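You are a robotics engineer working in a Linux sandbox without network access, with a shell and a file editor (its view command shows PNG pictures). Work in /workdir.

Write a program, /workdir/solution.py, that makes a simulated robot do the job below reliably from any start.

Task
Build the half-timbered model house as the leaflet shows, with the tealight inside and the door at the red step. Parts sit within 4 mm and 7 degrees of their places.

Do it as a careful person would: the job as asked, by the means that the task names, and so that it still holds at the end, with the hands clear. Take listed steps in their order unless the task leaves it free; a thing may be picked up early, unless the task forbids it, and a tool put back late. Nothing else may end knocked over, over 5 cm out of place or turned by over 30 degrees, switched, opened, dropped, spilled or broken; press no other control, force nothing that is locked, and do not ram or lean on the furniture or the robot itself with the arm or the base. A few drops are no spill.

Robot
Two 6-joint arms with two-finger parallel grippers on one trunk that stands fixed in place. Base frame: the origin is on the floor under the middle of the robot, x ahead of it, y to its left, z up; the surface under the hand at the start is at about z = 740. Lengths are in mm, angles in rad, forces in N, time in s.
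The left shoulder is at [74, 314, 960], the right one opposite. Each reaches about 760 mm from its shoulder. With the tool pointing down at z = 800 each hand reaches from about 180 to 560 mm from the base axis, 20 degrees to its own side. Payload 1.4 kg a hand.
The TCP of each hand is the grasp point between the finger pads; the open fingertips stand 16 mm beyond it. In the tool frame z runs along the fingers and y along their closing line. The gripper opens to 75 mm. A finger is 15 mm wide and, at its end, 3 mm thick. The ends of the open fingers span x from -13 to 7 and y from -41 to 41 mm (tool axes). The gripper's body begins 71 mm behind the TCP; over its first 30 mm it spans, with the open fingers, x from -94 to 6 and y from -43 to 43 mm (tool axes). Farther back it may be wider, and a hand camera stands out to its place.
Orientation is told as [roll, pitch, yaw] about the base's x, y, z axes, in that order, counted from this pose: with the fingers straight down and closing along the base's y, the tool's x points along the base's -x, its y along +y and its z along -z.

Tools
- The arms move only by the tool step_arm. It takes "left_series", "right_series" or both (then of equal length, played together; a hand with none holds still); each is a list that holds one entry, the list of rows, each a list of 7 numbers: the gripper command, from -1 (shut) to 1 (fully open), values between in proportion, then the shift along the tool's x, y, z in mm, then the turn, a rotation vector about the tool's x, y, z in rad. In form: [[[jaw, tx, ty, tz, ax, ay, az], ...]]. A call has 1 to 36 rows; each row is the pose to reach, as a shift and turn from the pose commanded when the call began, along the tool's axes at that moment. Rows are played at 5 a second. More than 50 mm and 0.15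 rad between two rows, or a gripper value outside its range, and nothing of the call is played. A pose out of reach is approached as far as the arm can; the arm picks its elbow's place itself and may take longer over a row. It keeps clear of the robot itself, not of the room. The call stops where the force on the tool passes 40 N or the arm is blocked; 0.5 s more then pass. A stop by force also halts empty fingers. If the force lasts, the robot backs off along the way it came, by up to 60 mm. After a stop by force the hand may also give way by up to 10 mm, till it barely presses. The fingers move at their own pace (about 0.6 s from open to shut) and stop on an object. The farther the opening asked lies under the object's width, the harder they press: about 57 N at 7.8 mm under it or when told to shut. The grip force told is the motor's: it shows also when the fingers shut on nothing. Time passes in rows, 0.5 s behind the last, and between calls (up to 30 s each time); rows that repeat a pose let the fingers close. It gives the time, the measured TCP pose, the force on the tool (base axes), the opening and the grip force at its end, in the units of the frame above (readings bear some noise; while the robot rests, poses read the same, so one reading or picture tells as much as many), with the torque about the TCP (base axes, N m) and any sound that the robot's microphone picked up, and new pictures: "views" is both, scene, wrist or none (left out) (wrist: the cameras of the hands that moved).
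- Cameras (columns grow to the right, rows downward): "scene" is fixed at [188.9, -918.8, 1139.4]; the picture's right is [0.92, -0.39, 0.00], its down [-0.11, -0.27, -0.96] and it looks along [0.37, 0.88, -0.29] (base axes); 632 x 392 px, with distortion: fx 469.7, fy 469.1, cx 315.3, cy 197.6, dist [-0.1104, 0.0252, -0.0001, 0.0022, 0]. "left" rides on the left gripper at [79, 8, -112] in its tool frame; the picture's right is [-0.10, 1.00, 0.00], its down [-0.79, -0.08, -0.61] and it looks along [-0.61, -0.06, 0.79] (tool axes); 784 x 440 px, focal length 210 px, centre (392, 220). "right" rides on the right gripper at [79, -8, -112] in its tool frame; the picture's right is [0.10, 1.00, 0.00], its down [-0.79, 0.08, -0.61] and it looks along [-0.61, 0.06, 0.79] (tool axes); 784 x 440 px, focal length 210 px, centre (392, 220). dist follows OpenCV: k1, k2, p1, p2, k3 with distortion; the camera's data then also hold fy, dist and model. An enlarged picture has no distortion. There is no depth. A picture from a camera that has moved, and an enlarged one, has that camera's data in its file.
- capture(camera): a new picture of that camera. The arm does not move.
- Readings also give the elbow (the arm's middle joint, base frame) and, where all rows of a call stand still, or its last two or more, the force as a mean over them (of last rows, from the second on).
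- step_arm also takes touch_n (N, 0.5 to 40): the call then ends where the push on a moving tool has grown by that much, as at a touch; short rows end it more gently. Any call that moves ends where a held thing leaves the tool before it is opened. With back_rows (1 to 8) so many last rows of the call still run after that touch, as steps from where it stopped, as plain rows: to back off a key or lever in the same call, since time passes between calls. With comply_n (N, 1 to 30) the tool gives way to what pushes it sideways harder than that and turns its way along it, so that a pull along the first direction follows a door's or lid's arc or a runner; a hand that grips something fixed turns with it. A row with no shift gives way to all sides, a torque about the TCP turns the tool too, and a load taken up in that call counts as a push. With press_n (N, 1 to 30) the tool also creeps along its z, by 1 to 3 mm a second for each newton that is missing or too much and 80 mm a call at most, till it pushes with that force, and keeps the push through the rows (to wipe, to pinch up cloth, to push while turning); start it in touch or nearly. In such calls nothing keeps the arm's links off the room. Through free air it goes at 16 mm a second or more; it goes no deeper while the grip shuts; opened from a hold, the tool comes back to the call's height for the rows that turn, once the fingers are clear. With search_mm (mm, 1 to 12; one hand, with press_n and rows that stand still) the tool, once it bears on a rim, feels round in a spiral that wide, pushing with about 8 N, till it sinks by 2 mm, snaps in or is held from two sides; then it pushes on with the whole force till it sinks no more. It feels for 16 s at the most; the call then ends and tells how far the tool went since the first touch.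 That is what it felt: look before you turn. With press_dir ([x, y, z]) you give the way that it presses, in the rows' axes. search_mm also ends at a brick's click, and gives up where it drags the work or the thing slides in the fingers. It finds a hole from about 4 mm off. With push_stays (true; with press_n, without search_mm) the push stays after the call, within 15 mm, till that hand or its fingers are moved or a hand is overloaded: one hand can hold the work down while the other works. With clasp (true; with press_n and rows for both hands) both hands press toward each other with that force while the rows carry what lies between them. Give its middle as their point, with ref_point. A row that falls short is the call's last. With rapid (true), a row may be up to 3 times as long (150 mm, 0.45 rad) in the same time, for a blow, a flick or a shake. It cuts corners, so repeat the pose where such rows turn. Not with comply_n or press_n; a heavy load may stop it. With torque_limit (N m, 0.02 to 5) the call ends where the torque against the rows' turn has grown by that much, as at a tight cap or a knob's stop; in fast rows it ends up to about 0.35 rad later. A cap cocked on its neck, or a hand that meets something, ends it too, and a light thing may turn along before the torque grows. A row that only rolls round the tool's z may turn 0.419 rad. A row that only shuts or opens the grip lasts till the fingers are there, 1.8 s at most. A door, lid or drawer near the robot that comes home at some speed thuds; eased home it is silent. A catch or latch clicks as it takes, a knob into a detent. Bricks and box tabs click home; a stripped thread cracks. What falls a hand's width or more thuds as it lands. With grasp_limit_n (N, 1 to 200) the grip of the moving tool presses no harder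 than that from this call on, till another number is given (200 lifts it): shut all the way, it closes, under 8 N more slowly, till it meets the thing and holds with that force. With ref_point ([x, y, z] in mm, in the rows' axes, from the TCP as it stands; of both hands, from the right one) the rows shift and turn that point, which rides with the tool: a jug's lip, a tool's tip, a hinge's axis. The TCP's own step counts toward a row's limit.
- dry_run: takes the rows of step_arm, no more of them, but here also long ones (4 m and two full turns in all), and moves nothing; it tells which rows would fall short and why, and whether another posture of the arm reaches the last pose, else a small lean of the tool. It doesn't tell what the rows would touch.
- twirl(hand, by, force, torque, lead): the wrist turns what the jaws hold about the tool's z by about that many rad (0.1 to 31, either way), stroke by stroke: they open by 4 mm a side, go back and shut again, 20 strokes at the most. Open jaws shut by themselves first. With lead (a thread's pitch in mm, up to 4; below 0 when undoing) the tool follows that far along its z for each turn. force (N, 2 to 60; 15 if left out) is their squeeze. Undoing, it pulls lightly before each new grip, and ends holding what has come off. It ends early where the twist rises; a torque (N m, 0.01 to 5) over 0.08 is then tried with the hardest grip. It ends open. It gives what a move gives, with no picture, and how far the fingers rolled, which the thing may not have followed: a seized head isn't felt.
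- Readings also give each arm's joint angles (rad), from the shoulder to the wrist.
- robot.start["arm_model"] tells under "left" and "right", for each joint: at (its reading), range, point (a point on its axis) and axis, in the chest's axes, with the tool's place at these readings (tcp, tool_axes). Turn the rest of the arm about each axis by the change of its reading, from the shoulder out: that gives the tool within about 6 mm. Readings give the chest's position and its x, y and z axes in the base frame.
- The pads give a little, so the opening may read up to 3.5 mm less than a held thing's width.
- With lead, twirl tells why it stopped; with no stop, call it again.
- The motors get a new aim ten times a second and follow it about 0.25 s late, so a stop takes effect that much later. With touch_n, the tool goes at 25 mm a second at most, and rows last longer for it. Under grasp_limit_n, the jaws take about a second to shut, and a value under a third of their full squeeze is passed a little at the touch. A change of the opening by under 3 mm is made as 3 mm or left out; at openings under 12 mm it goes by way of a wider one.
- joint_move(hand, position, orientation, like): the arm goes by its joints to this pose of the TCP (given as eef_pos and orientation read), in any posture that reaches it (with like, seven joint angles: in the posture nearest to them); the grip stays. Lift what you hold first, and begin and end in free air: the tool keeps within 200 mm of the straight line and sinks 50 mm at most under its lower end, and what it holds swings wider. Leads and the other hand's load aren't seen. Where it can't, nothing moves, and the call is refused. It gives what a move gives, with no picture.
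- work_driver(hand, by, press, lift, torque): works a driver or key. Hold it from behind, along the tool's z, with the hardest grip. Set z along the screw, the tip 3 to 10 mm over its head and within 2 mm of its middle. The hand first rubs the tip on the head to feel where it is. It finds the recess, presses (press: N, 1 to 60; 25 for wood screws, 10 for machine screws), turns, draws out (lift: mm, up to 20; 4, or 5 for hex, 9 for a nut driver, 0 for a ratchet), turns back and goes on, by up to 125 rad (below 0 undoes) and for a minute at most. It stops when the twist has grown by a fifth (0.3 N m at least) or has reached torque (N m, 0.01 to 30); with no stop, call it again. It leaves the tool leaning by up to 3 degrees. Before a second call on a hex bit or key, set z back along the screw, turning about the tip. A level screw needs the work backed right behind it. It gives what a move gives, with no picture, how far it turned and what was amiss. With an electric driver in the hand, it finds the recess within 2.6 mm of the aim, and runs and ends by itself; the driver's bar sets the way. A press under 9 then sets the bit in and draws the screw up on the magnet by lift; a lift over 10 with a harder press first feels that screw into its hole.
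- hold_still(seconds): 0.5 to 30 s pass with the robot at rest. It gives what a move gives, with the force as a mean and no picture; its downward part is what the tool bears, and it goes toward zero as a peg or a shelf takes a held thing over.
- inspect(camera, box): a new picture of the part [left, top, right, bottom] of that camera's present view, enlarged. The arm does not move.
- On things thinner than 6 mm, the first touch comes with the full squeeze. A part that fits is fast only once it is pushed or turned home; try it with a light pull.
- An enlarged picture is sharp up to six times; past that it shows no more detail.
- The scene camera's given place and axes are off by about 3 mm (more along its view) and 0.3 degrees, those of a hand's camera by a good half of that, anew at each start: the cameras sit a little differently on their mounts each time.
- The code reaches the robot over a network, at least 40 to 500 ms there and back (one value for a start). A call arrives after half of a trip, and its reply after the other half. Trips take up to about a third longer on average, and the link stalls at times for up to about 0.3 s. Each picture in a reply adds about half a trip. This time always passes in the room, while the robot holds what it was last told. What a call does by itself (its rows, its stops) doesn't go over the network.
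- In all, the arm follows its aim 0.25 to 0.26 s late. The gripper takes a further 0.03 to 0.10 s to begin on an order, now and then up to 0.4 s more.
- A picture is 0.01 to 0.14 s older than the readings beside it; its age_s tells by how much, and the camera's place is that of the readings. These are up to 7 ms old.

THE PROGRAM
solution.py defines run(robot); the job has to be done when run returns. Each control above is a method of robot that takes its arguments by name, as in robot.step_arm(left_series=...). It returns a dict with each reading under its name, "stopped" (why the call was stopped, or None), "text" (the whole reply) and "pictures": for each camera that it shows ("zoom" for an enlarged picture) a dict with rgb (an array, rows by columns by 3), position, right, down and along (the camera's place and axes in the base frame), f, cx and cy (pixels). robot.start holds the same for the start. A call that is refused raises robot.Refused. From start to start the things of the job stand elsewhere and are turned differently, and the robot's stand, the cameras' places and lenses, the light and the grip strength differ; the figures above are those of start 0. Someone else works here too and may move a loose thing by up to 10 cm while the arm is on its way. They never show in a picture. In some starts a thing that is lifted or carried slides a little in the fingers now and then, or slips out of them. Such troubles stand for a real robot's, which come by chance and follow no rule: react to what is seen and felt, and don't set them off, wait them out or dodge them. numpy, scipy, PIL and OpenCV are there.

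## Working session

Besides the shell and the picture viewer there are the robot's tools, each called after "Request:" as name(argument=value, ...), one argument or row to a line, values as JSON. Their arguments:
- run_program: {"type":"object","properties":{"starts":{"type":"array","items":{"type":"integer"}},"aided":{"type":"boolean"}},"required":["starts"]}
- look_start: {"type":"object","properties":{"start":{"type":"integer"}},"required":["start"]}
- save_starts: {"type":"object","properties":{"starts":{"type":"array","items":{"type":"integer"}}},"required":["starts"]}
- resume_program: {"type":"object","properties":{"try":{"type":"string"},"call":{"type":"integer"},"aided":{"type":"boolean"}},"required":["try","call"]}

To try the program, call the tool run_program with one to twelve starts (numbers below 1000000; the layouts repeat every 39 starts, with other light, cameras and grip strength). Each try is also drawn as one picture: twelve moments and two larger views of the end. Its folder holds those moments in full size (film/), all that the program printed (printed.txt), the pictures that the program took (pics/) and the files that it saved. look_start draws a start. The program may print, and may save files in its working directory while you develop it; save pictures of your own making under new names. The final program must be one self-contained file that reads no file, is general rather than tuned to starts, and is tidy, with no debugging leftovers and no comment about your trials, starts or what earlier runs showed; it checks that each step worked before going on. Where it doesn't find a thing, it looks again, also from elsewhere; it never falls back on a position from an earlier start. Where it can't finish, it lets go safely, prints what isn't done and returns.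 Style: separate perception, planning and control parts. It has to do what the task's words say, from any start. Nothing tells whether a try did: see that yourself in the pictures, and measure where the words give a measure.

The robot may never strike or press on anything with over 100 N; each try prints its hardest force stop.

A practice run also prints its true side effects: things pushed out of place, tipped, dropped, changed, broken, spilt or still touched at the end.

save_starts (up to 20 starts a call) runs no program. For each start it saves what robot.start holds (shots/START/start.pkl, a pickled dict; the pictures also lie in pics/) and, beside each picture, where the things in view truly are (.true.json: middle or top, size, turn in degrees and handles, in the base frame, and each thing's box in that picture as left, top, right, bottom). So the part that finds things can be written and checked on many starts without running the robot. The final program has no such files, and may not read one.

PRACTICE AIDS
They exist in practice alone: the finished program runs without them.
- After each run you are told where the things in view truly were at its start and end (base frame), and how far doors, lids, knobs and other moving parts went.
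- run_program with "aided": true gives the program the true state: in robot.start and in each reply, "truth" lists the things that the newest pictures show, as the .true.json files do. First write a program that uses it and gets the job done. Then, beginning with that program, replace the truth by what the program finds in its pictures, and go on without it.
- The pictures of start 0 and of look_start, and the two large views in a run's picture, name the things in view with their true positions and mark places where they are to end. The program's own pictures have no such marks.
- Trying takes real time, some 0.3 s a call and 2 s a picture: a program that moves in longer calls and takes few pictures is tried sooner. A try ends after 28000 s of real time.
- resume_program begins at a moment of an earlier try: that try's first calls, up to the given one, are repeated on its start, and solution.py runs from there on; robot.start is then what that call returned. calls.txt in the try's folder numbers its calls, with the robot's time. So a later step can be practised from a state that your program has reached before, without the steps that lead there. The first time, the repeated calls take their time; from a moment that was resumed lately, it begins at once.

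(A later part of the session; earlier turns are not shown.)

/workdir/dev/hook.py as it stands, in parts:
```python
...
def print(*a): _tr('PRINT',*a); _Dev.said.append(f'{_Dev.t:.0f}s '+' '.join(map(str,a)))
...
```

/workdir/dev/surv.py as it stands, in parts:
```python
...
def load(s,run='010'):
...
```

View /workdir/runs/015_start22/film.png

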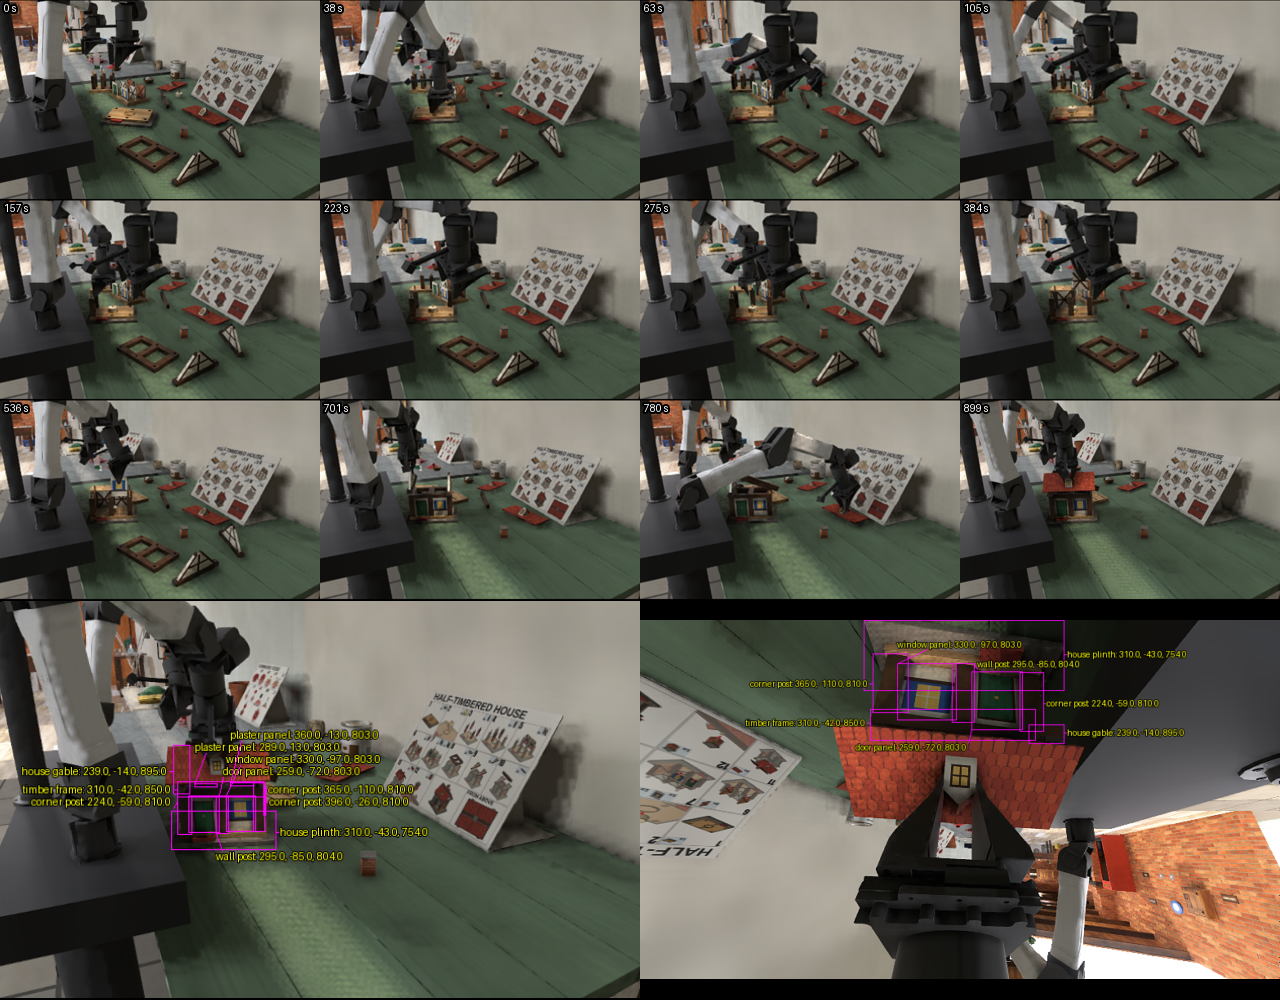

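```bash
cd /workdir && grep -n -E "TAKE|SET|DONE|CONFIRM|PRINT|SLID|STOP|SOUND|DIP" runs/015_start22/trace.txt | cut -c1-170
```

```text
10:  11.9 c10  SLIDE right (372,-100,740 y-35) (305,-49,740 y-8)
28:  43.4 c24  SLID (308,-42,740 y-20)
29:  43.4 c24  TAKE tealight left (703,68,740 y-5) cost 1.7 lean 50 slack 0 grip [0.0 0.0 19.0] cpu 9
35:  52.7 c27  PRINT the tealight has been moved
36:  52.7 c27  TAKE tealight left (708,62,740 y-21) cost 1.9 lean 50 slack 0 grip [0.0 0.0 19.0] cpu 9
48:  67.4 c35  SET tealight (312,-44,764 y-80) cost 1.0 
87:  88.0 c48  DONE tealight [0.2 0.5 -0.1][-0.1 0.0 -0.0]
88:  88.0 c48  TAKE corner post left (416,350,757 y-21) cost 0.1 lean 0 slack 0 grip [0.0 0.0 60.0] cpu 13
102: 105.4 c56  SET corner post (223,-62,764 y-20) cost 0.2 
141: 126.2 c69  CONFIRM FAILED the corner post stands 8.7 mm and 3 degrees off [-2.3 6.0 -4.5][-1.3 0.1 2.6]
142: 126.2 c69  TAKE corner post left (294,342,757 y-111) cost 0.2 lean 0 slack 0 grip [0.0 0.0 60.0] cpu 16
156: 141.1 c76  SET corner post (253,22,764 y-109) cost 0.2 
195: 160.7 c89  DONE corner post [-0.2 -0.3 -0.1][-0.1 -0.1 -0.1]
196: 160.7 c89  TAKE corner post left (312,391,757 y-21) cost 0.2 lean 10 slack 0 grip [0.0 0.0 60.0] cpu 20
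210: 175.8 c96  SET corner post (394,-28,764 y161) cost 0.2 
249: 199.9 c110 DONE corner post [0.2 -0.3 -0.2][-0.1 -0.1 -0.8]
250: 199.9 c110 TAKE corner post left (360,372,757 y-111) cost 0.3 lean 20 slack 0 grip [0.0 0.0 60.0] cpu 24
264: 217.9 c118 SET corner post (364,-113,764 y71) cost 0.2 
303: 242.1 c132 DONE corner post [-0.0 0.2 -0.0][0.3 -0.1 -0.9]
304: 242.1 c132 TAKE wall post left (391,304,757 y-111) cost 0.2 lean 0 slack 0 grip [0.0 0.0 60.0] cpu 27
318: 256.9 c139 SET wall post (323,-4,764 y161) cost 0.2 
357: 277.4 c152 DONE wall post [0.3 -0.0 -0.1][0.1 -0.1 -1.0]
358: 277.4 c152 TAKE wall post left (343,323,757 y-21) cost 0.2 lean 10 slack 0 grip [0.0 0.0 60.0] cpu 30
372: 292.1 c159 SET wall post (294,-89,764 y-19) cost 0.2 
411: 313.4 c172 DONE wall post [-0.0 0.4 -0.2][0.1 0.1 -0.1]
412: 313.4 c172 TAKE plaster panel left (431,205,744 y-79) cost 0.3 lean 20 slack 0 grip [0.0 0.0 62.0] cpu 34
426: 328.1 c179 SET plaster panel (288,9,764 y-19) cost 0.2 
469: 358.8 c196 DONE plaster panel [-0.7 0.6 0.2][0.4 0.1 -0.1]
470: 358.8 c196 TAKE plaster panel left (451,99,744 y-79) cost 0.3 lean 20 slack 0 grip [0.0 0.0 62.0] cpu 39
484: 373.9 c203 SET plaster panel (359,-15,764 y-19) cost 0.2 
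526: 401.8 c219 DONE plaster panel [-0.5 1.2 0.1][0.4 0.1 0.2]
527: 401.8 c219 TAKE brick panel left (475,213,743 y-79) cost 0.3 lean 20 slack 0 grip [0.0 0.0 62.0] cpu 44
541: 416.8 c226 SET brick panel (237,-21,764 y-109) cost 0.1 
584: 452.2 c245 DONE brick panel [-0.5 -0.4 0.2][0.1 -0.3 0.3]
585: 452.2 c245 TAKE brick panel left (495,108,743 y-79) cost 0.3 lean 20 slack 0 grip [0.0 0.0 62.0] cpu 49
599: 468.8 c253 SET brick panel (379,-70,764 y-109) cost 0.6 
641: 500.2 c271 DONE brick panel [-0.5 -0.4 -0.0][0.0 0.1 0.1]
642: 500.2 c271 TAKE window panel right (405,89,743 y-79) cost 0.3 lean 20 slack 0 grip [0.0 0.0 62.0] cpu 53
657: 521.7 c279 SET window panel (327,-101,765 y161) cost 0.2 
699: 553.9 c296 DONE window panel [0.5 0.7 0.1][0.1 -0.0 -0.2]
700: 553.9 c296 TAKE door panel left (384,195,743 y-79) cost 0.3 lean 20 slack 0 grip [0.0 0.0 62.0] cpu 58
715: 572.8 c304 SET door panel (255,-77,765 y-19) cost 0.3 
757: 601.5 c320 DONE door panel [-0.5 1.0 0.1][0.5 0.2 0.8]
758: 601.5 c320 TAKE timber frame right (327,-379,740 y112) cost 0.1 lean 0 slack 0 grip [0.0 0.0 11.5] cpu 64
771: 618.9 c328 SET timber frame (306,-45,842 y161) cost 0.1 
810: 639.6 c341 DONE timber frame [0.9 -0.3 0.3][0.1 -0.1 -0.1]
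811: 639.6 c341 TAKE gable right (413,-529,740 y100) cost 0.2 lean 10 slack 0 grip [0.0 0.0 50.0] cpu 69
823: 655.9 c348 SET gable (377,-68,857 y161) cost 0.1 
862: 677.3 c361 DONE gable [-0.0 -0.1 0.2][-0.1 -0.2 -0.5]
863: 677.3 c361 TAKE gable right (604,-446,740 y164) cost 4.3 lean 40 slack 30 grip [0.0 0.0 50.0] cpu 75
875: 695.7 c369 SET gable (235,-19,857 y161) cost 0.2 
914: 719.0 c382 DONE gable [-0.1 0.3 0.1][0.3 -0.1 2.1]
915: 719.0 c382 TAKE ridge beam right (582,14,746 y73) cost 0.8 lean 40 slack 0 grip [0.0 0.0 12.0] cpu 80
927: 736.8 c390 SET ridge beam (306,-43,923 y-19) cost 0.3 
967: 761.2 c404 CONFIRM FAILED the ridge beam stands 3.0 mm and 1 degrees off [-1.9 0.5 2.5][0.1 1.2 0.7]
968: 761.2 c404 TAKE roof half right (664,-212,745 y-81) cost 1.0 lean 30 slack 0 grip [0.0 -4.7 19.0] cpu 87
980: 780.0 c412 SET roof half (416,-504,746 y-149) cost 0.1 REST
990: 793.1 c419 DONE roof half [-0.4 -2.5 0.0][0.0 0.0 0.4]
991: 793.1 c419 TAKE roof half right (415,-502,746 y-149) cost 0.1 lean 10 slack 0 grip [0.0 -4.7 16.5] cpu 88
1003: 807.4 c427 SET roof half (292,-81,899 y-19) cost 0.2 
1185: 898.4 c473 PRINT the roof half doesn't go into its place
1186: 898.4 c473 PRINT Not done: the roof half, and all that follows it.
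```

```bash
cd /workdir && sed -n 771,968p runs/015_start22/trace.txt | grep -v "view" | grep -v wide | cut -c1-150
```

```text
 618.9 c328 SET timber frame (306,-45,842 y161) cost 0.1 
 622.8 c329   travel right 3 [306 -46 901] w 19.3
 622.8 c330     fit plinth q0.62 n296 [0.1 5.1 0.3][-0.0 0.4 0.4] 
 622.8 c330     fit timber frame q0.65 n703 [-0.4 1.5 -2.4][-1.5 -0.3 -0.0] 
 622.8 c331     fit plinth q0.68 n331 [-4.3 1.5 -3.8][0.5 0.3 0.5] 
 622.8 c331     fit timber frame q0.71 n636 [0.1 0.7 -0.2][-0.4 0.4 0.2] 
 622.8 c331   work [-0.4 5.0 36.4][-1.2 -0.4 -0.4] sd [0.17 0.18 0.14 0.10 0.11 0.12]
 627.7 c332   settle miss [0.0 -0.3 -2.8] [-0.1 0.3 0.0] sag [0.6 0.3 1.2]
 627.7 c333     fit plinth q0.66 n277 [1.1 0.3 0.3][-0.5 0.3 -0.1] 
 627.7 c333     fit timber frame q0.65 n705 [0.0 -0.0 0.0][0.1 -0.0 -0.1] 
 627.7 c334     fit plinth q0.69 n323 [0.2 0.1 -0.1][0.1 -0.0 0.4] 
 627.7 c334     fit timber frame q0.67 n646 [0.1 0.2 -0.1][0.0 0.2 0.2] 
 627.7 c334   work [0.8 -0.1 29.1][0.3 -0.2 0.1] sd [0.14 0.15 0.13 0.08 0.09 0.10]
 633.1 c335   press 12 [1.4 0.6 20.9][0.5 -0.5 0.2] F [-0.1, -1.0, -1.2] w 19.3
 635.7 c336   press 8 [1.8 -0.5 0.0][-0.0 -0.3 0.2] F [-0.1, 0.3, 2.1] w 19.3
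 638.1 c338   jaw 38 -> 38.1 grip 0.0
 639.6 c339   glide miss [1.3 1.5 0.2] w 38.1
 639.6 c340     fit plinth q0.53 n322 [-0.3 2.5 0.6][0.6 0.5 0.1] 
 639.6 c340     fit timber frame q0.59 n726 [-0.6 -0.5 0.2][0.1 0.1 -0.1] 
 639.6 c341     fit plinth q0.61 n296 [-0.7 0.4 0.1][0.2 0.2 0.2] 
 639.6 c341     fit timber frame q0.53 n705 [-0.6 0.4 -0.0][-0.4 -0.1 -0.0] 
 639.6 c341 DONE timber frame [0.9 -0.3 0.3][0.1 -0.1 -0.1]
 639.6 c341 TAKE gable right (413,-529,740 y100) cost 0.2 lean 10 slack 0 grip [0.0 0.0 50.0] cpu 69
 646.6 c342   travel right 3 [402 -532 853] w 32.2
 646.6 c343     fit gable q0.75 n839 [-0.5 4.3 0.8][0.3 0.0 0.1] 
 649.5 c344   glide miss [0.3 0.4 1.0] w 32.2
 649.5 c345     fit gable q0.66 n783 [0.6 -0.7 0.2][0.4 0.2 0.0] 
 652.7 c346   settle miss [0.0 0.1 0.9] [-0.1 0.2 -0.1] sag [0.6 0.2 1.0]
 654.1 c347   jaw 0 -> 7.3 grip 56.8
 655.9 c348   glide miss [0.1 -0.0 -1.8] w 7.3
 655.9 c348 SET gable (377,-68,857 y161) cost 0.1 
 659.9 c349   travel right 3 [377 -70 940] w 7.3
 659.9 c350     fit plinth q0.60 n311 [0.1 2.4 0.5][0.5 0.2 -0.1] 
 659.9 c350     fit gable q0.77 n552 [1.2 0.5 -0.1][0.4 -1.0 1.1] 
 659.9 c351     fit plinth q0.62 n303 [-0.2 0.3 0.1][0.0 0.0 -0.0] 
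 659.9 c351     fit gable q0.77 n532 [-0.7 -0.1 0.7][-0.6 0.6 -0.4] 
 659.9 c351   work [0.6 1.5 25.1][0.3 -1.0 1.0] sd [0.21 0.24 0.19 0.12 0.14 0.13]
 664.8 c352   settle miss [-1.0 -0.9 -1.3] [-0.1 0.4 0.1] sag [0.8 0.4 1.3]
 664.8 c353     fit plinth q0.59 n323 [1.6 -0.1 0.5][0.3 0.2 -0.3] 
 664.8 c353     fit gable q0.78 n553 [0.3 0.1 -0.0][0.1 -0.2 0.1] 
 664.8 c354     fit plinth q0.61 n302 [-0.2 0.0 -0.0][0.0 0.0 0.0] 
 664.8 c354     fit gable q0.73 n531 [-0.7 -0.2 0.3][-0.1 0.7 -0.2] 
 664.8 c354   work [2.1 -0.4 16.2][0.3 -0.2 0.3] sd [0.17 0.20 0.17 0.10 0.11 0.11]
 670.4 c355   press 12 [2.3 1.0 4.6][0.6 -0.7 0.0] F [-1.6, -1.7, -0.8] w 7.3
 673.0 c356   press 8 [1.2 0.1 -0.1][-0.1 -0.5 0.1] F [0.7, -0.1, 3.5] w 7.3
 675.3 c358   jaw 26 -> 26.3 grip 0.0
 677.3 c359   glide miss [-0.1 1.1 0.5] w 26.3
 677.3 c360     fit plinth q0.59 n360 [1.2 0.7 0.5][0.0 0.2 -0.3] 
 677.3 c360     fit gable q0.77 n838 [-1.5 -0.2 -0.4][-0.1 0.2 -0.6] 
 677.3 c361     fit plinth q0.64 n327 [-0.2 -0.1 -0.1][0.0 -0.0 0.1] 
 677.3 c361     fit gable q0.74 n651 [-0.5 0.5 0.2][0.1 0.2 0.1] 
 677.3 c361 DONE gable [-0.0 -0.1 0.2][-0.1 -0.2 -0.5]
 677.3 c361 TAKE gable right (604,-446,740 y164) cost 4.3 lean 40 slack 30 grip [0.0 0.0 50.0] cpu 75
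 684.2 c362   travel right 3 [588 -466 822] w 74.8
 684.2 c363     fit gable q0.81 n758 [0.7 2.0 2.4][-0.0 0.4 0.0] 
 686.7 c364   glide miss [0.8 -0.5 3.3] w 74.8
 686.7 c365     fit gable q0.79 n759 [-0.5 -2.6 0.6][0.0 0.1 0.2] 
 692.3 c367   settle miss [0.9 0.4 2.2] [-0.2 0.1 0.1] sag [0.5 0.2 0.5]
 693.9 c368   jaw 0 -> 7.3 grip 56.7
 695.7 c369   glide miss [-2.5 1.1 -6.6] w 7.3
 695.7 c369 SET gable (235,-19,857 y161) cost 0.2 
 700.7 c370   travel right 3 [234 -25 940] w 7.3
 700.7 c371     fit plinth q0.62 n280 [-0.1 -0.8 -1.7][-0.3 0.1 -0.2] 
 700.7 c371     fit gable q0.61 n612 [-0.2 1.0 -0.6][-8.9 -0.1 0.0] 
 700.7 c372     fit plinth q0.66 n322 [-0.2 -0.1 -0.0][-0.1 -0.0 -0.1] 
 700.7 c372     fit gable q0.80 n484 [-0.0 0.1 0.6][-0.9 -0.0 0.4] 
 700.7 c372   work [-0.2 3.0 26.6][-9.2 -0.1 0.5] sd [0.16 0.24 0.15 0.13 0.12 0.11]
 706.2 c373   settle miss [-1.2 -2.0 -2.5] [-0.5 0.3 0.0] sag [0.8 0.6 1.0]
 706.2 c374     fit plinth q0.51 n209 [0.3 0.1 0.1][-0.0 0.1 -0.4] 
 706.2 c374     fit gable q0.58 n617 [-0.1 -0.1 -0.0][0.0 -0.0 -0.1] 
 706.2 c375     fit plinth q0.67 n305 [-0.2 -0.1 0.1][-0.1 0.0 -0.1] 
 706.2 c375     fit gable q0.79 n505 [0.2 0.1 0.1][0.0 0.2 0.0] 
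 706.2 c375   work [0.7 2.2 15.0][0.6 -0.1 0.3] sd [0.14 0.19 0.14 0.10 0.09 0.09]
 712.1 c376   press 12 [1.3 3.0 4.1][0.8 -0.3 0.1] F [0.0, -0.8, -0.4] w 7.3
 714.7 c377   press 8 [0.9 0.8 -0.0][0.1 -0.1 0.1] F [0.4, -1.7, 3.4] w 7.3
 717.0 c379   jaw 26 -> 26.3 grip 0.1
 719.0 c380   glide miss [0.5 0.8 1.4] w 26.3
 719.0 c381     fit plinth q0.29 n318 [-0.1 -0.2 -1.7][-0.2 0.8 -0.1] 
 719.0 c381     fit gable q0.71 n635 [-1.1 0.2 -1.2][1.3 -0.1 2.0] 
 719.0 c382     fit plinth q0.45 n341 [-0.6 1.2 0.4][0.8 0.3 0.0] 
 719.0 c382     fit gable q0.79 n678 [-0.2 0.2 0.6][-1.2 0.3 0.0] 
 719.0 c382 DONE gable [-0.1 0.3 0.1][0.3 -0.1 2.1]
 719.0 c382 TAKE ridge beam right (582,14,746 y73) cost 0.8 lean 40 slack 0 grip [0.0 0.0 12.0] cpu 80
 724.9 c383   travel right 3 [581 10 815] w 38.1
 724.9 c384     fit ridge beam q0.90 n314 [3.6 -2.4 -0.7][-0.2 0.0 0.2] 
 727.6 c385   glide miss [1.0 -0.5 -1.3] w 38.1
 727.6 c386     fit ridge beam q0.62 n421 [-0.1 2.1 0.0][1.7 -0.4 0.2] 
 733.4 c388   settle miss [-0.7 0.9 -0.9] [0.1 0.4 0.1] sag [1.2 0.5 1.7]
 734.8 c389   jaw 0 -> 13.2 grip 56.8
 736.8 c390   glide miss [-5.8 -3.7 -13.9] w 13.2
 736.8 c390 SET ridge beam (306,-43,923 y-19) cost 0.3 
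 740.9 c391   travel right 3 [302 -40 976] w 13.2
 740.9 c392     fit plinth q0.42 n179 [1.8 -0.6 0.3][-0.2 -0.7 -0.1] 
 740.9 c392     fit ridge beam q0.52 n292 [-0.5 0.1 2.7][0.4 -0.2 0.2] 
 740.9 c393     fit plinth q0.50 n341 [-0.4 0.8 -0.2][0.3 0.1 0.1] 
 740.9 c393     fit ridge beam q0.43 n475 [0.9 -1.3 0.3][1.7 0.0 0.3] 
 740.9 c393   work [-0.2 1.0 37.0][1.1 1.1 0.2] sd [0.20 0.20 0.15 0.17 0.11 0.13]
 746.3 c394   settle miss [-1.2 -1.0 -0.5] [-0.5 0.5 0.2] sag [1.4 0.7 1.8]
 746.3 c395     fit plinth q0.52 n185 [-0.3 0.6 0.3][0.5 0.0 -0.3] 
 746.3 c395     fit ridge beam q0.52 n209 [-0.2 0.2 0.0][0.1 0.1 0.1] 
 746.3 c396     fit plinth q0.48 n347 [-0.2 0.6 -0.1][0.3 0.1 0.1] 
 746.3 c396     fit ridge beam q0.36 n458 [0.2 -1.0 0.4][0.3 -0.0 -0.2] 
 746.3 c396   work [-1.6 -0.4 13.6][-0.6 0.3 0.5] sd [0.18 0.18 0.18 0.14 0.11 0.12]
 751.6 c397   press 12 [-3.0 0.1 3.7][-0.2 1.0 0.2] F [-0.6, -1.4, 0.8] w 13.2
 754.2 c398   press 8 [-2.1 0.2 2.3][0.1 1.1 0.3] F [-1.1, -0.5, 4.8] w 13.2
 756.8 c399   press 8 [-2.1 0.6 1.8][0.2 1.1 0.4] F [-1.3, -1.6, 3.4] w 13.2
 759.2 c401   jaw 32 -> 32.2 grip 0.1
 761.2 c402   glide miss [-0.1 0.7 1.1] w 32.2
 761.2 c403     fit plinth q0.46 n253 [0.6 0.9 -0.0][0.4 -0.3 -0.5] 
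 761.2 c403     fit ridge beam q0.17 n421 [0.7 1.1 0.6][0.4 0.6 -1.1] 
 761.2 c404     fit plinth q0.45 n364 [-0.1 0.9 -0.1][0.3 0.1 0.1] 
 761.2 c404     fit ridge beam q0.18 n557 [0.4 -0.6 -1.2][-2.0 0.6 0.7] 
 761.2 c404 CONFIRM FAILED the ridge beam stands 3.0 mm and 1 degrees off [-1.9 0.5 2.5][0.1 1.2 0.7]
 761.2 c404 TAKE roof half right (664,-212,745 y-81) cost 1.0 lean 30 slack 0 grip [0.0 -4.7 19.0] cpu 87
```

```bash
cd /workdir && cat dev/snap.py; cat dev/ba.py; cat /tmp/b2.py
```

```text
exec(open('/workdir/dev/plan.py').read().split("def lean")[0])
def snap(run,n):
    W,name,d,truth=U(open(f'/workdir/runs/{run}/snap/{n:04d}.pkl','rb')).load()
    d['rgb']=cv2.imdecode(d['rgb'],1); h=[h for h in W.hands if h.name==name][0]
    return W,h,View(Picture(d),h),truth
def wire(im,v,W,things=None,col=(0,255,255),sc=1):
    S=Sight(W); cam=v.hand.camera
    for t in things or W.things:
        e=Edges(v.picture,Group([(t.kind.shape,np.eye(4))]),inverse(cam.pose)@t.pose,S.bodies(cam,[t])+[(TABLE_TOP,inverse(cam.pose))],900)
        for p in e.pixels: cv2.circle(im,tuple(int(a) for a in np.rint(((p+.5)*sc-.5)*8)),4,col,-1,cv2.LINE_AA,3)
    return im
if __name__=='__main__':
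    ims=[]; run=sys.argv[1]
    for a in sys.argv[2:]:
        raw=a.endswith('r'); n=int(a.rstrip('r')); W,h,v,tr=snap(run,n); im=show(v.picture)
        if not raw: wire(im,v,W)
        cv2.putText(im,f'{n}',(5,20),0,.7,(255,255,255),2); ims.append(im)
    tile(ims,2)
"""bundle adjustment of model sizes over snapshots. Template = src/20_parts.py with literals replaced by SUBS"""
exec(open('/workdir/dev/snap.py').read().split("if __name__")[0])
import re
def make(text,PV):
    g=dict(globals()); g['PV']=PV; exec(text,g); return g
def template(subs):
    text=open('/workdir/src/20_parts.py').read(); PV={}
    for old,new in subs:
        assert old in text,old
        def f(m): PV.setdefault(m[1],float(m[2]) if m[2] else None); return f"PV['{m[1]}']"
        text=text.replace(old,re.sub(r'\$(\w+)(?:=(-?[\d.]+\d|-?\d))?',f,new))
    return text,PV
def members(g,ob):
    K={k.name:k for k in g.values() if isinstance(k,g['Kind'])}; out=[(K[ob['kind']].shape,np.eye(4))]
    seats=[x for st in g['LEAFLET'] for x in st] if ob['kind']=='plinth' else g['RACKED'].get(K[ob['kind']],[])
    for name,pl in ob['riders']:
        c=[p@t for k,p in seats if k.depth==K[name].depth and (k.name==name or ob['kind']!='plinth') for t in (K[name].turns if ob['kind']=='plinth' else [flat_pose(0,0,0,a*np.pi/2) for a in range(4)])]
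        out.append((K[name].shape,min(c,key=lambda p:gap(p,pl)[0]+30*gap(p,pl)[1])))
    return out
def observations(runs,kinds,least=.5,step=1):
    out=[]
    for run in runs:
        for f in sorted(glob.glob(f'/workdir/runs/{run}/snap/*.pkl'))[4::step]:
            W,h,v,tr=snap(f.split('/')[-3],int(f[-8:-4])); S=Sight(W); cam=h.camera
            for t in W.things:
                if t.kind.name in kinds and not isinstance(t.support,Thing):
                    c=apply(inverse(cam.pose)@t.pose,t.kind.shape.middle)
                    if c[2]<30 or not v.picture.shows(v.picture.project(c),-30) or v.picture.f/np.linalg.norm(c)<1.4: continue
                    fit=S.fit(v,t,W.doubt(t,cam)+spread([2]*3,[2*DEG]*3))
                    if fit.quality>least and fit.count>150:
                        out.append(dict(kind=t.kind.name,pic=v.picture,place=fit.place,riders=[(r.kind.name,r.place) for r in W.riders(t)],others=S.bodies(cam,[t]+W.riders(t))+[(TABLE_TOP,inverse(cam.pose))],tag=f.split('/')[-3][4:]+h.name[0]+f[-7:-4]))
                        del v.picture.logs; v.picture.logs=None
    return out
def adjust(obs,subs,widths=(2.5,2,1.5,1.2,1,1),near=True,bias=True,prior=.5):
    text,PV=template(subs); names=list(PV); n=len(names); beta=0
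    for w in widths:
        g=make(text,PV); gs=[make(text,{**PV,k:PV[k]+.01}) for k in names]; H=np.eye(n+1)*prior; b=np.zeros(n+1); cache={}; back=[]; ms=[]
        for ob in obs:
            key=(ob['kind'],tuple((a,tuple(np.round(p[:3].ravel()*[1,1,1,.1]*3).round())) if 0 else (a,tuple(np.round(p[:2,3]/10)),round(yaw_of(p)/1.5708)) for a,p in ob['riders']))
            if key not in cache:
                mem=members(g,ob); G=Group(mem); dC=np.array([(Group(members(x,ob)).corners-G.corners)/.01 for x in gs]); ab=[]; o=0
                for sh,_ in mem:
                    for so in sh.solids: ab+=[(o+e[0],o+e[1]) for e in so.edges]; o+=len(so.corners)
                cache[key]=G,dC,np.array(ab)
            G,dC,ab=cache[key]; e=Edges(ob['pic'],G,ob['place'],ob['others'],700)
            A,B=G.corners[ab[:,0]],G.corners[ab[:,1]]; D=B-A; L=(D*D).sum(1)+1e-9; X=e.rows[:,:3]
            t=np.clip((X@D.T-(A*D).sum(1))/L,0,1); d=(X*X).sum(1)[:,None]-2*X@A.T+(A*A).sum(1)-2*t*(X@D.T-(A*D).sum(1))+t*t*L; k=d.argmin(1); t=t[np.arange(len(k)),k][:,None]
            Jp=np.c_[((dC[:,ab[k,0]]*(1-t)+dC[:,ab[k,1]]*t)*e.gradient).sum(2).T,e.contrast.mean(1)*bias]
            off,mer=find_peaks(e.evidence(int(3*w+4),near)); off=off-beta*Jp[:,-1:]; odds=mer*np.exp(-.5*(off/w)**2); sh=odds/(odds.sum(1,keepdims=True)+.12)
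            J=np.c_[Jp,e.jacobian]; wt=e.trust*.1; Hh=J.T@(J*(wt*sh.sum(1))[:,None]); bb=J.T@(wt*(sh*off).sum(1)); Hh[n+1:,n+1:]+=np.linalg.inv(spread([5]*3,[.05]*3))
            Hi=np.linalg.inv(Hh[n+1:,n+1:]); C=Hh[:n+1,n+1:]; H+=Hh[:n+1,:n+1]-C@Hi@C.T; b+=bb[:n+1]-C@Hi@bb[n+1:]; back.append((Hi,C,bb[n+1:])); e.match=sh.sum(1); ob['edges']=e; ms.append(odds.max(1).mean())
        x=np.linalg.solve(H,b)*1.3
        for k,nm in enumerate(names): PV[nm]+=x[k]
        beta+=x[-1]
        for ob,(Hi,C,bb) in zip(obs,back): ob['place']=ob['place']@twist_pose(Hi@(bb*1.3-C.T@x))
    sd=np.sqrt(np.diag(np.linalg.inv(H)))
    print(len(obs),'views',', '.join(f'{k}={PV[k]:.2f}({sd[i]:.2f})' for i,k in enumerate(names)),f'bias {beta:.2f}({sd[-1]:.2f}) match {np.mean(ms):.3f}',flush=True)
    return PV
exec(open('/workdir/dev/ba.py').read())
O=observations(['013_start1[2345]'],['post rack','panel rack','timber frame','gable','ridge beam','roof half','chimney','tealight'],least=.45)
sel=lambda k:[o for o in O if o['kind']==k][:70]
adjust(sel('post rack'),[("block(-75, 75, -48, 48, 0, 16, WOOD)","block(-$X=75, $X, -$Y=48, $Y, 0, $Z=16, WOOD)"),("flat_pose(x, y, 17, yaw * DEG)","flat_pose(x*$px=52/52, y*$py=26/26, $zz=17, yaw * DEG)"),("top = 78 + peg","top = 78 + ($p1=25 if corner else $p2=13)"),("(-10, 6, -10, 6), (6, 10, -10, -3.6), (-10, -3.6, 6, 10), (3.6, 10, 3.6, 10)","(-$a=10, $c=6, -$a, $c), ($c, $a, -$a, -$gw=3.6), (-$a, -$gw, $c, $a), ($gw, $a, $gw, $a)")])
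adjust(sel('panel rack'),[("block(-100, 100, -60, 60, 0, 16.7, WOOD)","block(-$X=100, $X, -$Y=60, $Y, 0, $Z=16.7, WOOD)"),("pose((x, y, 4))","pose((x*$px=54/54, y*$py=46/46, 4))"),("30.9","$w1=30.9"),("30.85","($w1-.05)"),("38.45","$w2=38.45"),("5.6), TIMBER","$bw=5.6), TIMBER"),("28.5) +","$b1=28.5) +"),("braces(36)","braces($b2=36)"),("35.5, 41)","$m0=35.5, $m1=41)"),("-21, 21, 0.1, 66","-$d0=21, $d0, 0.1, $d1=66"),("-18, 18, 0.1, 63","-$d2=18, $d2, 0.1, $d3=63"),("-24.7, 24.7, 25.5, 64","-$v0=24.7, $v0, $v1=25.5, $v2=64"),("-12.5, 12.5, 28.5, 61.5","-$v3=12.5, $v3, $v4=28.5, $v5=61.5"),("20.5, 25.5), TIMBER","$v6=20.5, $v1), TIMBER")])
for k in ('timber frame','gable','ridge beam','roof half','chimney','tealight'): print(k,len(sel(k)))
```

```bash
cd /workdir && python3 dev/snap.py 015_start22 381r 382r 395r 396r 403r 404r
```

```text
(no output)
```

View /workdir/v/m.png

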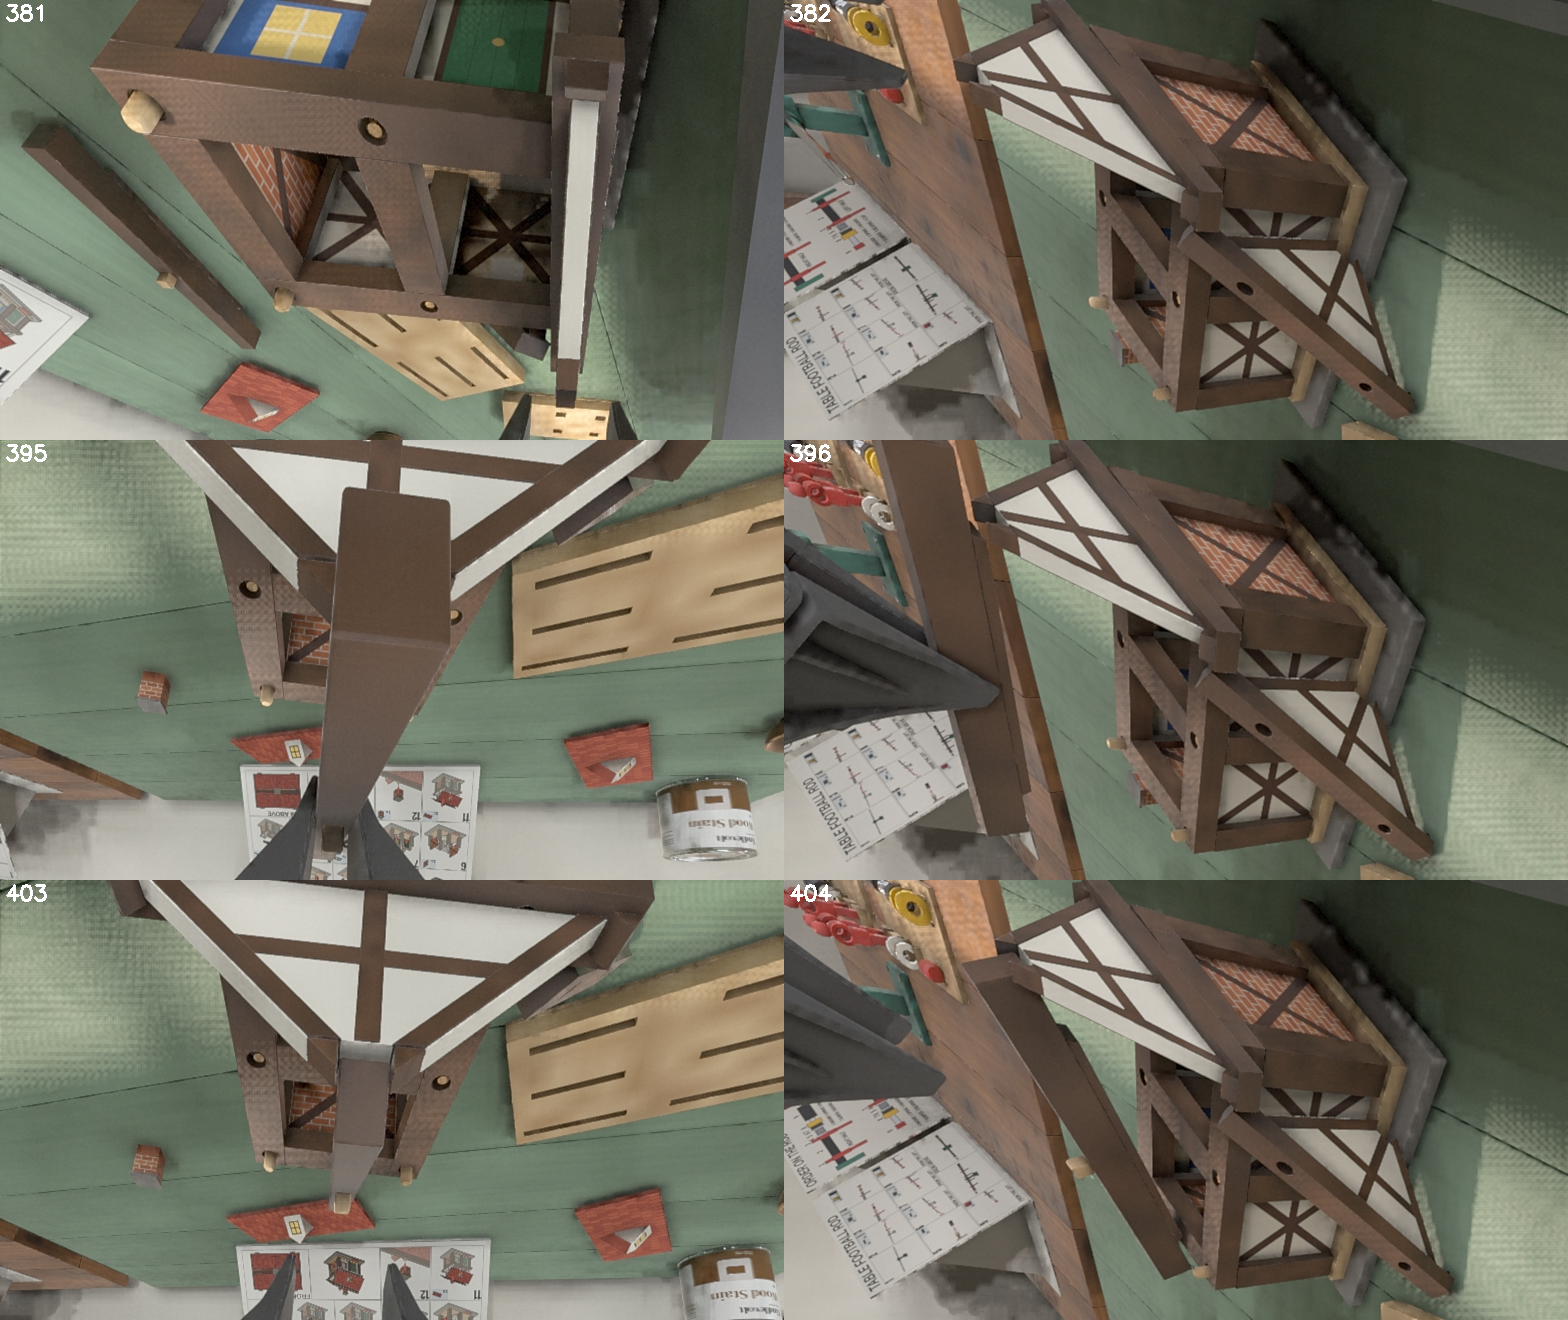

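```bash
cd /workdir && python3 dev/snap.py 015_start22 360 361 371 372 374 375
```

```text
(no output)
```

View /workdir/v/m.png

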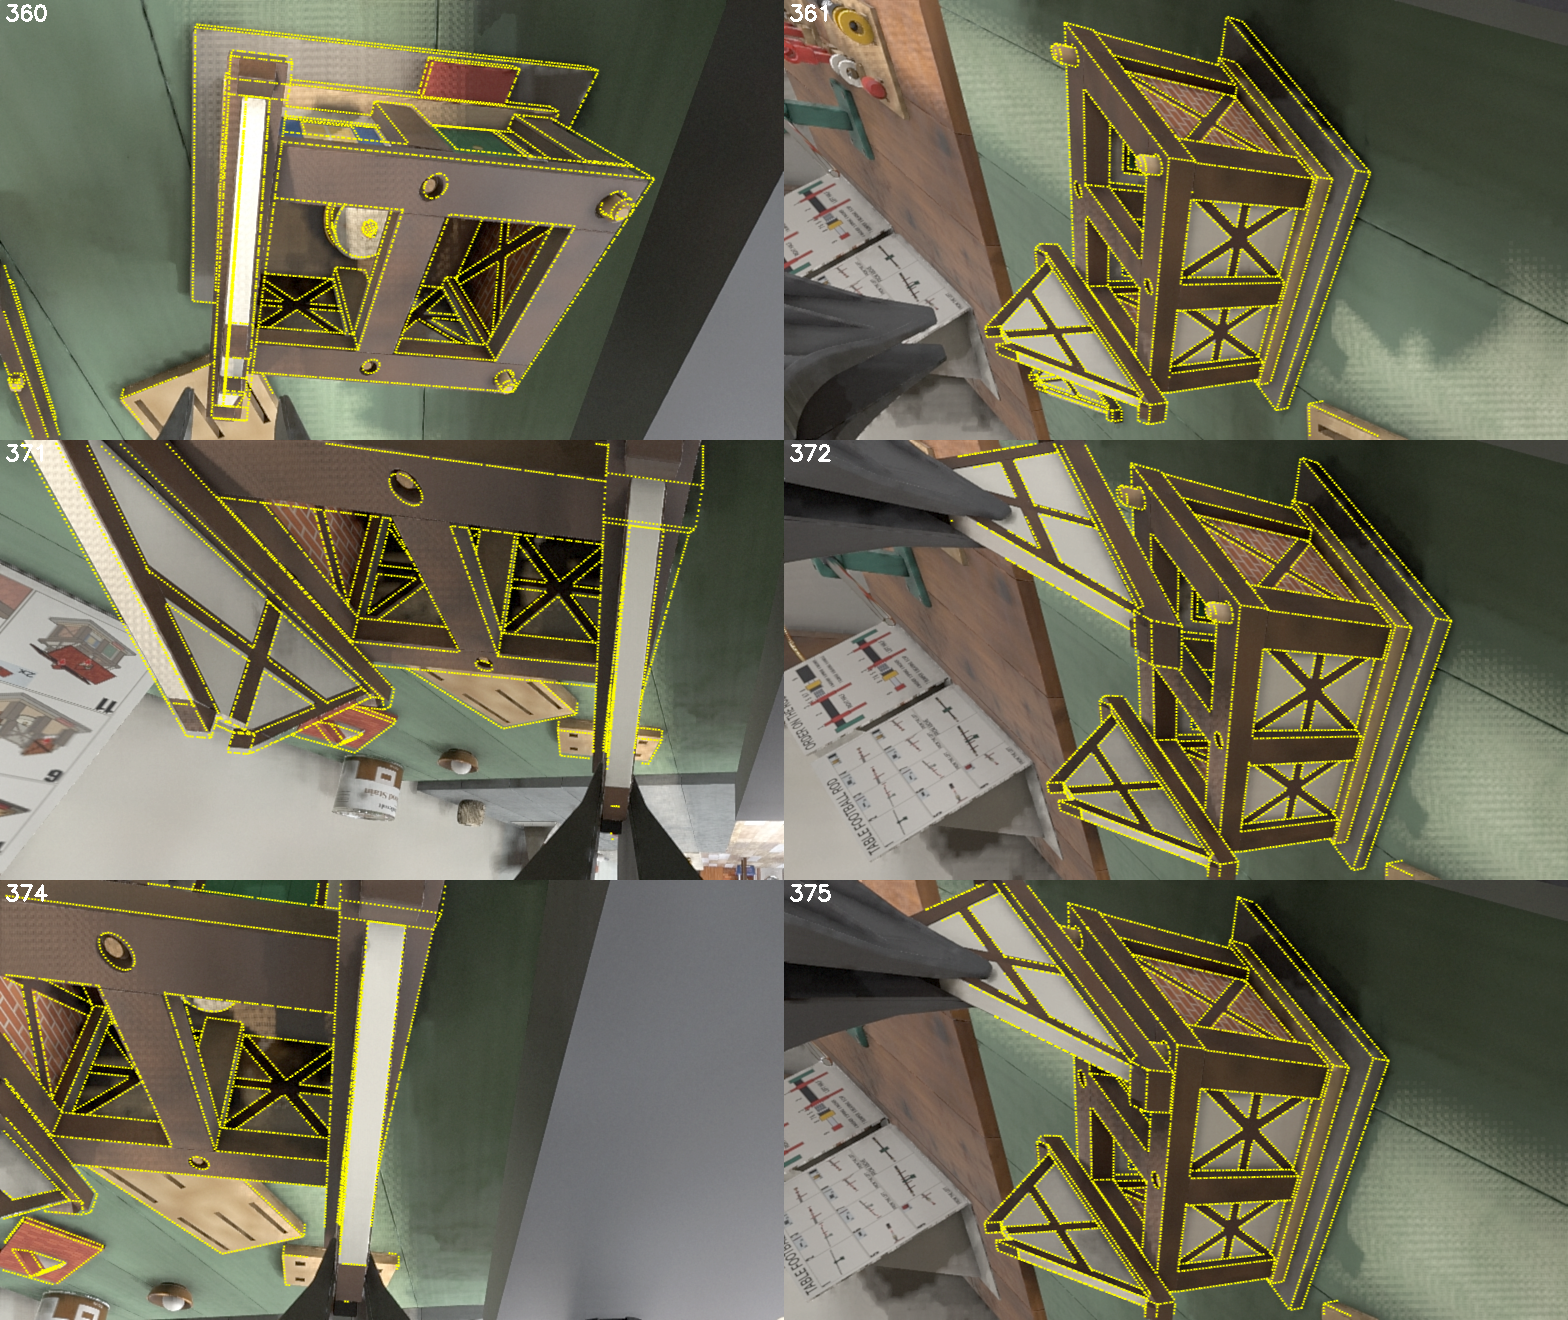

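```bash
cd /workdir && python3 - <<'E'
import pickle
C=pickle.load(open('runs/015_start22/calls.pkl','rb'))
for c in C[375:381]:
    r=c['reply']; print(c['n'],c['name'],r.get('time_s'),[k for k in r if not k.startswith(('left','right'))])
    if c['n'] in (376,380): print(r['text'][:1200])
    for t in r.get('truth',[]) or []:
        if 'gable' in str(t.get('name','')) or 'frame' in str(t.get('name','')): print('   ',t)
import collections,re
cnt=collections.Counter()
import glob
for f in glob.glob('runs/015_*/calls.pkl'):
    for c in pickle.load(open(f,'rb')):
        for l in c['reply']['text'].split('\n'): cnt[re.sub(r'[-\d.]+','#',l)[:110]]+=1
for k,v in cnt.most_common(): print(v,k)
E
ls runs/015_start22 runs/015_start22/film; head -30 runs/015_start22/printed.txt
```

```text
376 step_arm 712.1 ['stopped', 'text', 'time_s', 'chest position', 'chest axes', 'truth']
time_s: 712.1
left_eef_pos: [268.8, 325.1, 934.7]
left_orientation: [-0.709, 0.11, 0.262]
left_force: [0.3, -0.5, 0.6]
left_moment: [-0.01, -0.01, 0.02]
left_width: 75.0
left_grasp_force: 0.0
left_joint angles: [-0.548, 0.182, 0.0, 2.014, 1.283, 0.927, -0.358]
left_elbow: [117.7, 334.8, 1220.1]
right_eef_pos: [239.2, -8.7, 923.1]
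right_orientation: [0.009, -0.54, 1.241]
right_force: [0.0, -0.8, -0.4]
right_moment: [-0.02, -0.03, 0.01]
right_width: 7.3
right_grasp_force: 57.5
right_joint angles: [0.979, -0.012, 0.0, 2.11, 0.52, 1.429, -0.225]
right_elbow: [69.0, -286.1, 1224.1]
right joints allow a turn about the tool's z of: [2.443, -1.92]
chest position: [0.1, -0.1, 960.1]
chest axes: [[1.0, 0.0, 0.0], [0.0, 1.0, 0.0], [0.0, 0.0, 1.0]]
    {'name': 'timber frame', 'centre': [309.0, -43.0, 850.0], 'size': [170.0, 110.0, 15.0], 'yaw': -19.0, 'tilt': 0, 'foot_top_z': [842.0, 857.0]}
    {'name': 'house gable', 'centre': [237.0, -20.0, 898.0], 'size': [20.0, 160.0, 74.0], 'yaw': 160.0, 'tilt': 1, 'foot_top_z': [860.0, 937.0]}
377 step_arm 714.7 ['stopped', 'text', 'time_s', 'chest position', 'chest axes', 'truth']
    {'name': 'timber frame', 'centre': [309.0, -42.0, 850.0], 'size': [170.0, 110.0, 15.0], 'yaw': -20.0, 'tilt': 0, 'foot_top_z': [842.0, 857.0]}
    {'name': 'house gable', 'centre': [239.0, -18.0, 894.0], 'size': [20.0, 160.0, 74.0], 'yaw': 161.0, 'tilt': 0, 'foot_top_z': [857.0, 932.0]}
378 step_arm 715.6 ['stopped', 'text', 'time_s', 'chest position', 'chest axes', 'truth']
    {'name': 'timber frame', 'centre': [309.0, -42.0, 850.0], 'size': [170.0, 110.0, 15.0], 'yaw': -20.0, 'tilt': 0, 'foot_top_z': [842.0, 857.0]}
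    {'name': 'house gable', 'centre': [239.0, -18.0, 894.0], 'size': [20.0, 160.0, 74.0], 'yaw': 161.0, 'tilt': 0, 'foot_top_z': [857.0, 932.0]}
379 step_arm 717.0 ['stopped', 'text', 'time_s', 'chest position', 'chest axes', 'truth']
    {'name': 'timber frame', 'centre': [309.0, -43.0, 850.0], 'size': [170.0, 110.0, 15.0], 'yaw': -19.0, 'tilt': 0, 'foot_top_z': [842.0, 857.0]}
    {'name': 'house gable', 'centre': [239.0, -18.0, 894.0], 'size': [20.0, 160.0, 74.0], 'yaw': 163.0, 'tilt': 0, 'foot_top_z': [857.0, 932.0]}
380 step_arm 719.0 ['stopped', 'text', 'time_s', 'chest position', 'chest axes', 'truth']
time_s: 719.0
left_eef_pos: [268.7, 325.1, 934.7]
left_orientation: [-0.709, 0.11, 0.262]
left_force: [0.7, -0.6, -0.5]
left_moment: [0.03, 0.02, -0.06]
left_width: 75.0
left_grasp_force: 0.1
left_joint angles: [-0.548, 0.182, 0.0, 2.014, 1.283, 0.927, -0.36]
left_elbow: [117.7, 334.8, 1220.1]
right_eef_pos: [229.0, -39.7, 962.8]
right_orientation: [0.002, -0.558, 1.246]
right_force: [1.1, 0.9, 0.4]
right_moment: [-0.03, 0.02, -0.02]
right_width: 26.3
right_grasp_force: 0.1
right_joint angles: [0.946, -0.178, 0.0, 2.103, 0.679, 1.412, -0.257]
right_elbow: [44.0, -322.0, 1219.8]
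right joints allow a turn about the tool's z of: [2.443, -1.745]
chest position: [0.1, -0.1, 960.1]
chest axes: [[1.0, 0.0, 0.0], [0.0, 1.0, 0.0], [0.0, 0.0, 1.0]]
    {'name': 'timber frame', 'centre': [309.0, -43.0, 850.0], 'size': [170.0, 110.0, 15.0], 'yaw': -19.0, 'tilt': 0, 'foot_top_z': [842.0, 857.0]}
    {'name': 'house gable', 'centre': [239.0, -18.0, 894.0], 'size': [20.0, 160.0, 74.0], 'yaw': 163.0, 'tilt': 0, 'foot_top_z': [857.0, 932.0]}
381 inspect None ['stopped', 'text', '2.08 times; it has an f, cx and cy of its own', 'truth']
    {'name': 'timber frame', 'centre': [309.0, -43.0, 850.0], 'size': [170.0, 110.0, 15.0], 'yaw': -19.0, 'tilt': 0, 'foot_top_z': [842.0, 857.0]}
    {'name': 'house gable', 'centre': [239.0, -18.0, 894.0], 'size': [20.0, 160.0, 74.0], 'yaw': 163.0, 'tilt': 0, 'foot_top_z': [857.0, 932.0]}
1041 time_s: #
1041 left_eef_pos: [#, #, #]
1041 left_orientation: [#, #, #]
1041 left_force: [#, #, #]
1041 left_moment: [#, #, #]
1041 left_width: #
1041 left_grasp_force: #
1041 left_joint angles: [#, #, #, #, #, #, #]
1041 left_elbow: [#, #, #]
1041 right_eef_pos: [#, #, #]
1041 right_orientation: [#, #, #]
1041 right_force: [#, #, #]
1041 right_moment: [#, #, #]
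1041 right_width: #
1041 right_grasp_force: #
1041 right_joint angles: [#, #, #, #, #, #, #]
1041 right_elbow: [#, #, #]
1041 chest position: [#, #, #]
1041 chest axes: [[#, #, #], [#, #, #], [#, #, #]]
810 left joints allow a turn about the tool's z of: [#, #]
617 # times; it has an f, cx and cy of its own
206 right joints allow a turn about the tool's z of: [#, #]
126 left_mean force: [#, #, #]
126 right_mean force: [#, #, #]
3 stopped in row # (left hand): the held thing left the tool; the commanded pose is now the measured one
3 stopped in row # (right hand): the held thing left the tool; the commanded pose is now the measured one
1 left hand out of reach, approached as far as the arm can: row # (row #: joint # at its end (# is at the should
runs/015_start22:
calls.pkl
calls.txt
film
film.png
pics
printed.txt
snap
solution.py
trace.txt
world.pkl

runs/015_start22/film:
00_0s.png
01_38s.png
02_63s.png
03_105s.png
04_157s.png
05_223s.png
06_275s.png
07_384s.png
08_536s.png
09_701s.png
10_780s.png
11_899s.png
built 17 t 898 pics 179 cpu 113 53s the tealight has been moved | 126s corner post stands 8.7 mm and 3 degrees off | 761s ridge beam stands 3.0 mm and 1 degrees off | 898s the roof half doesn't go into its place | 898s Not done: the roof half, and all that follows it.
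```

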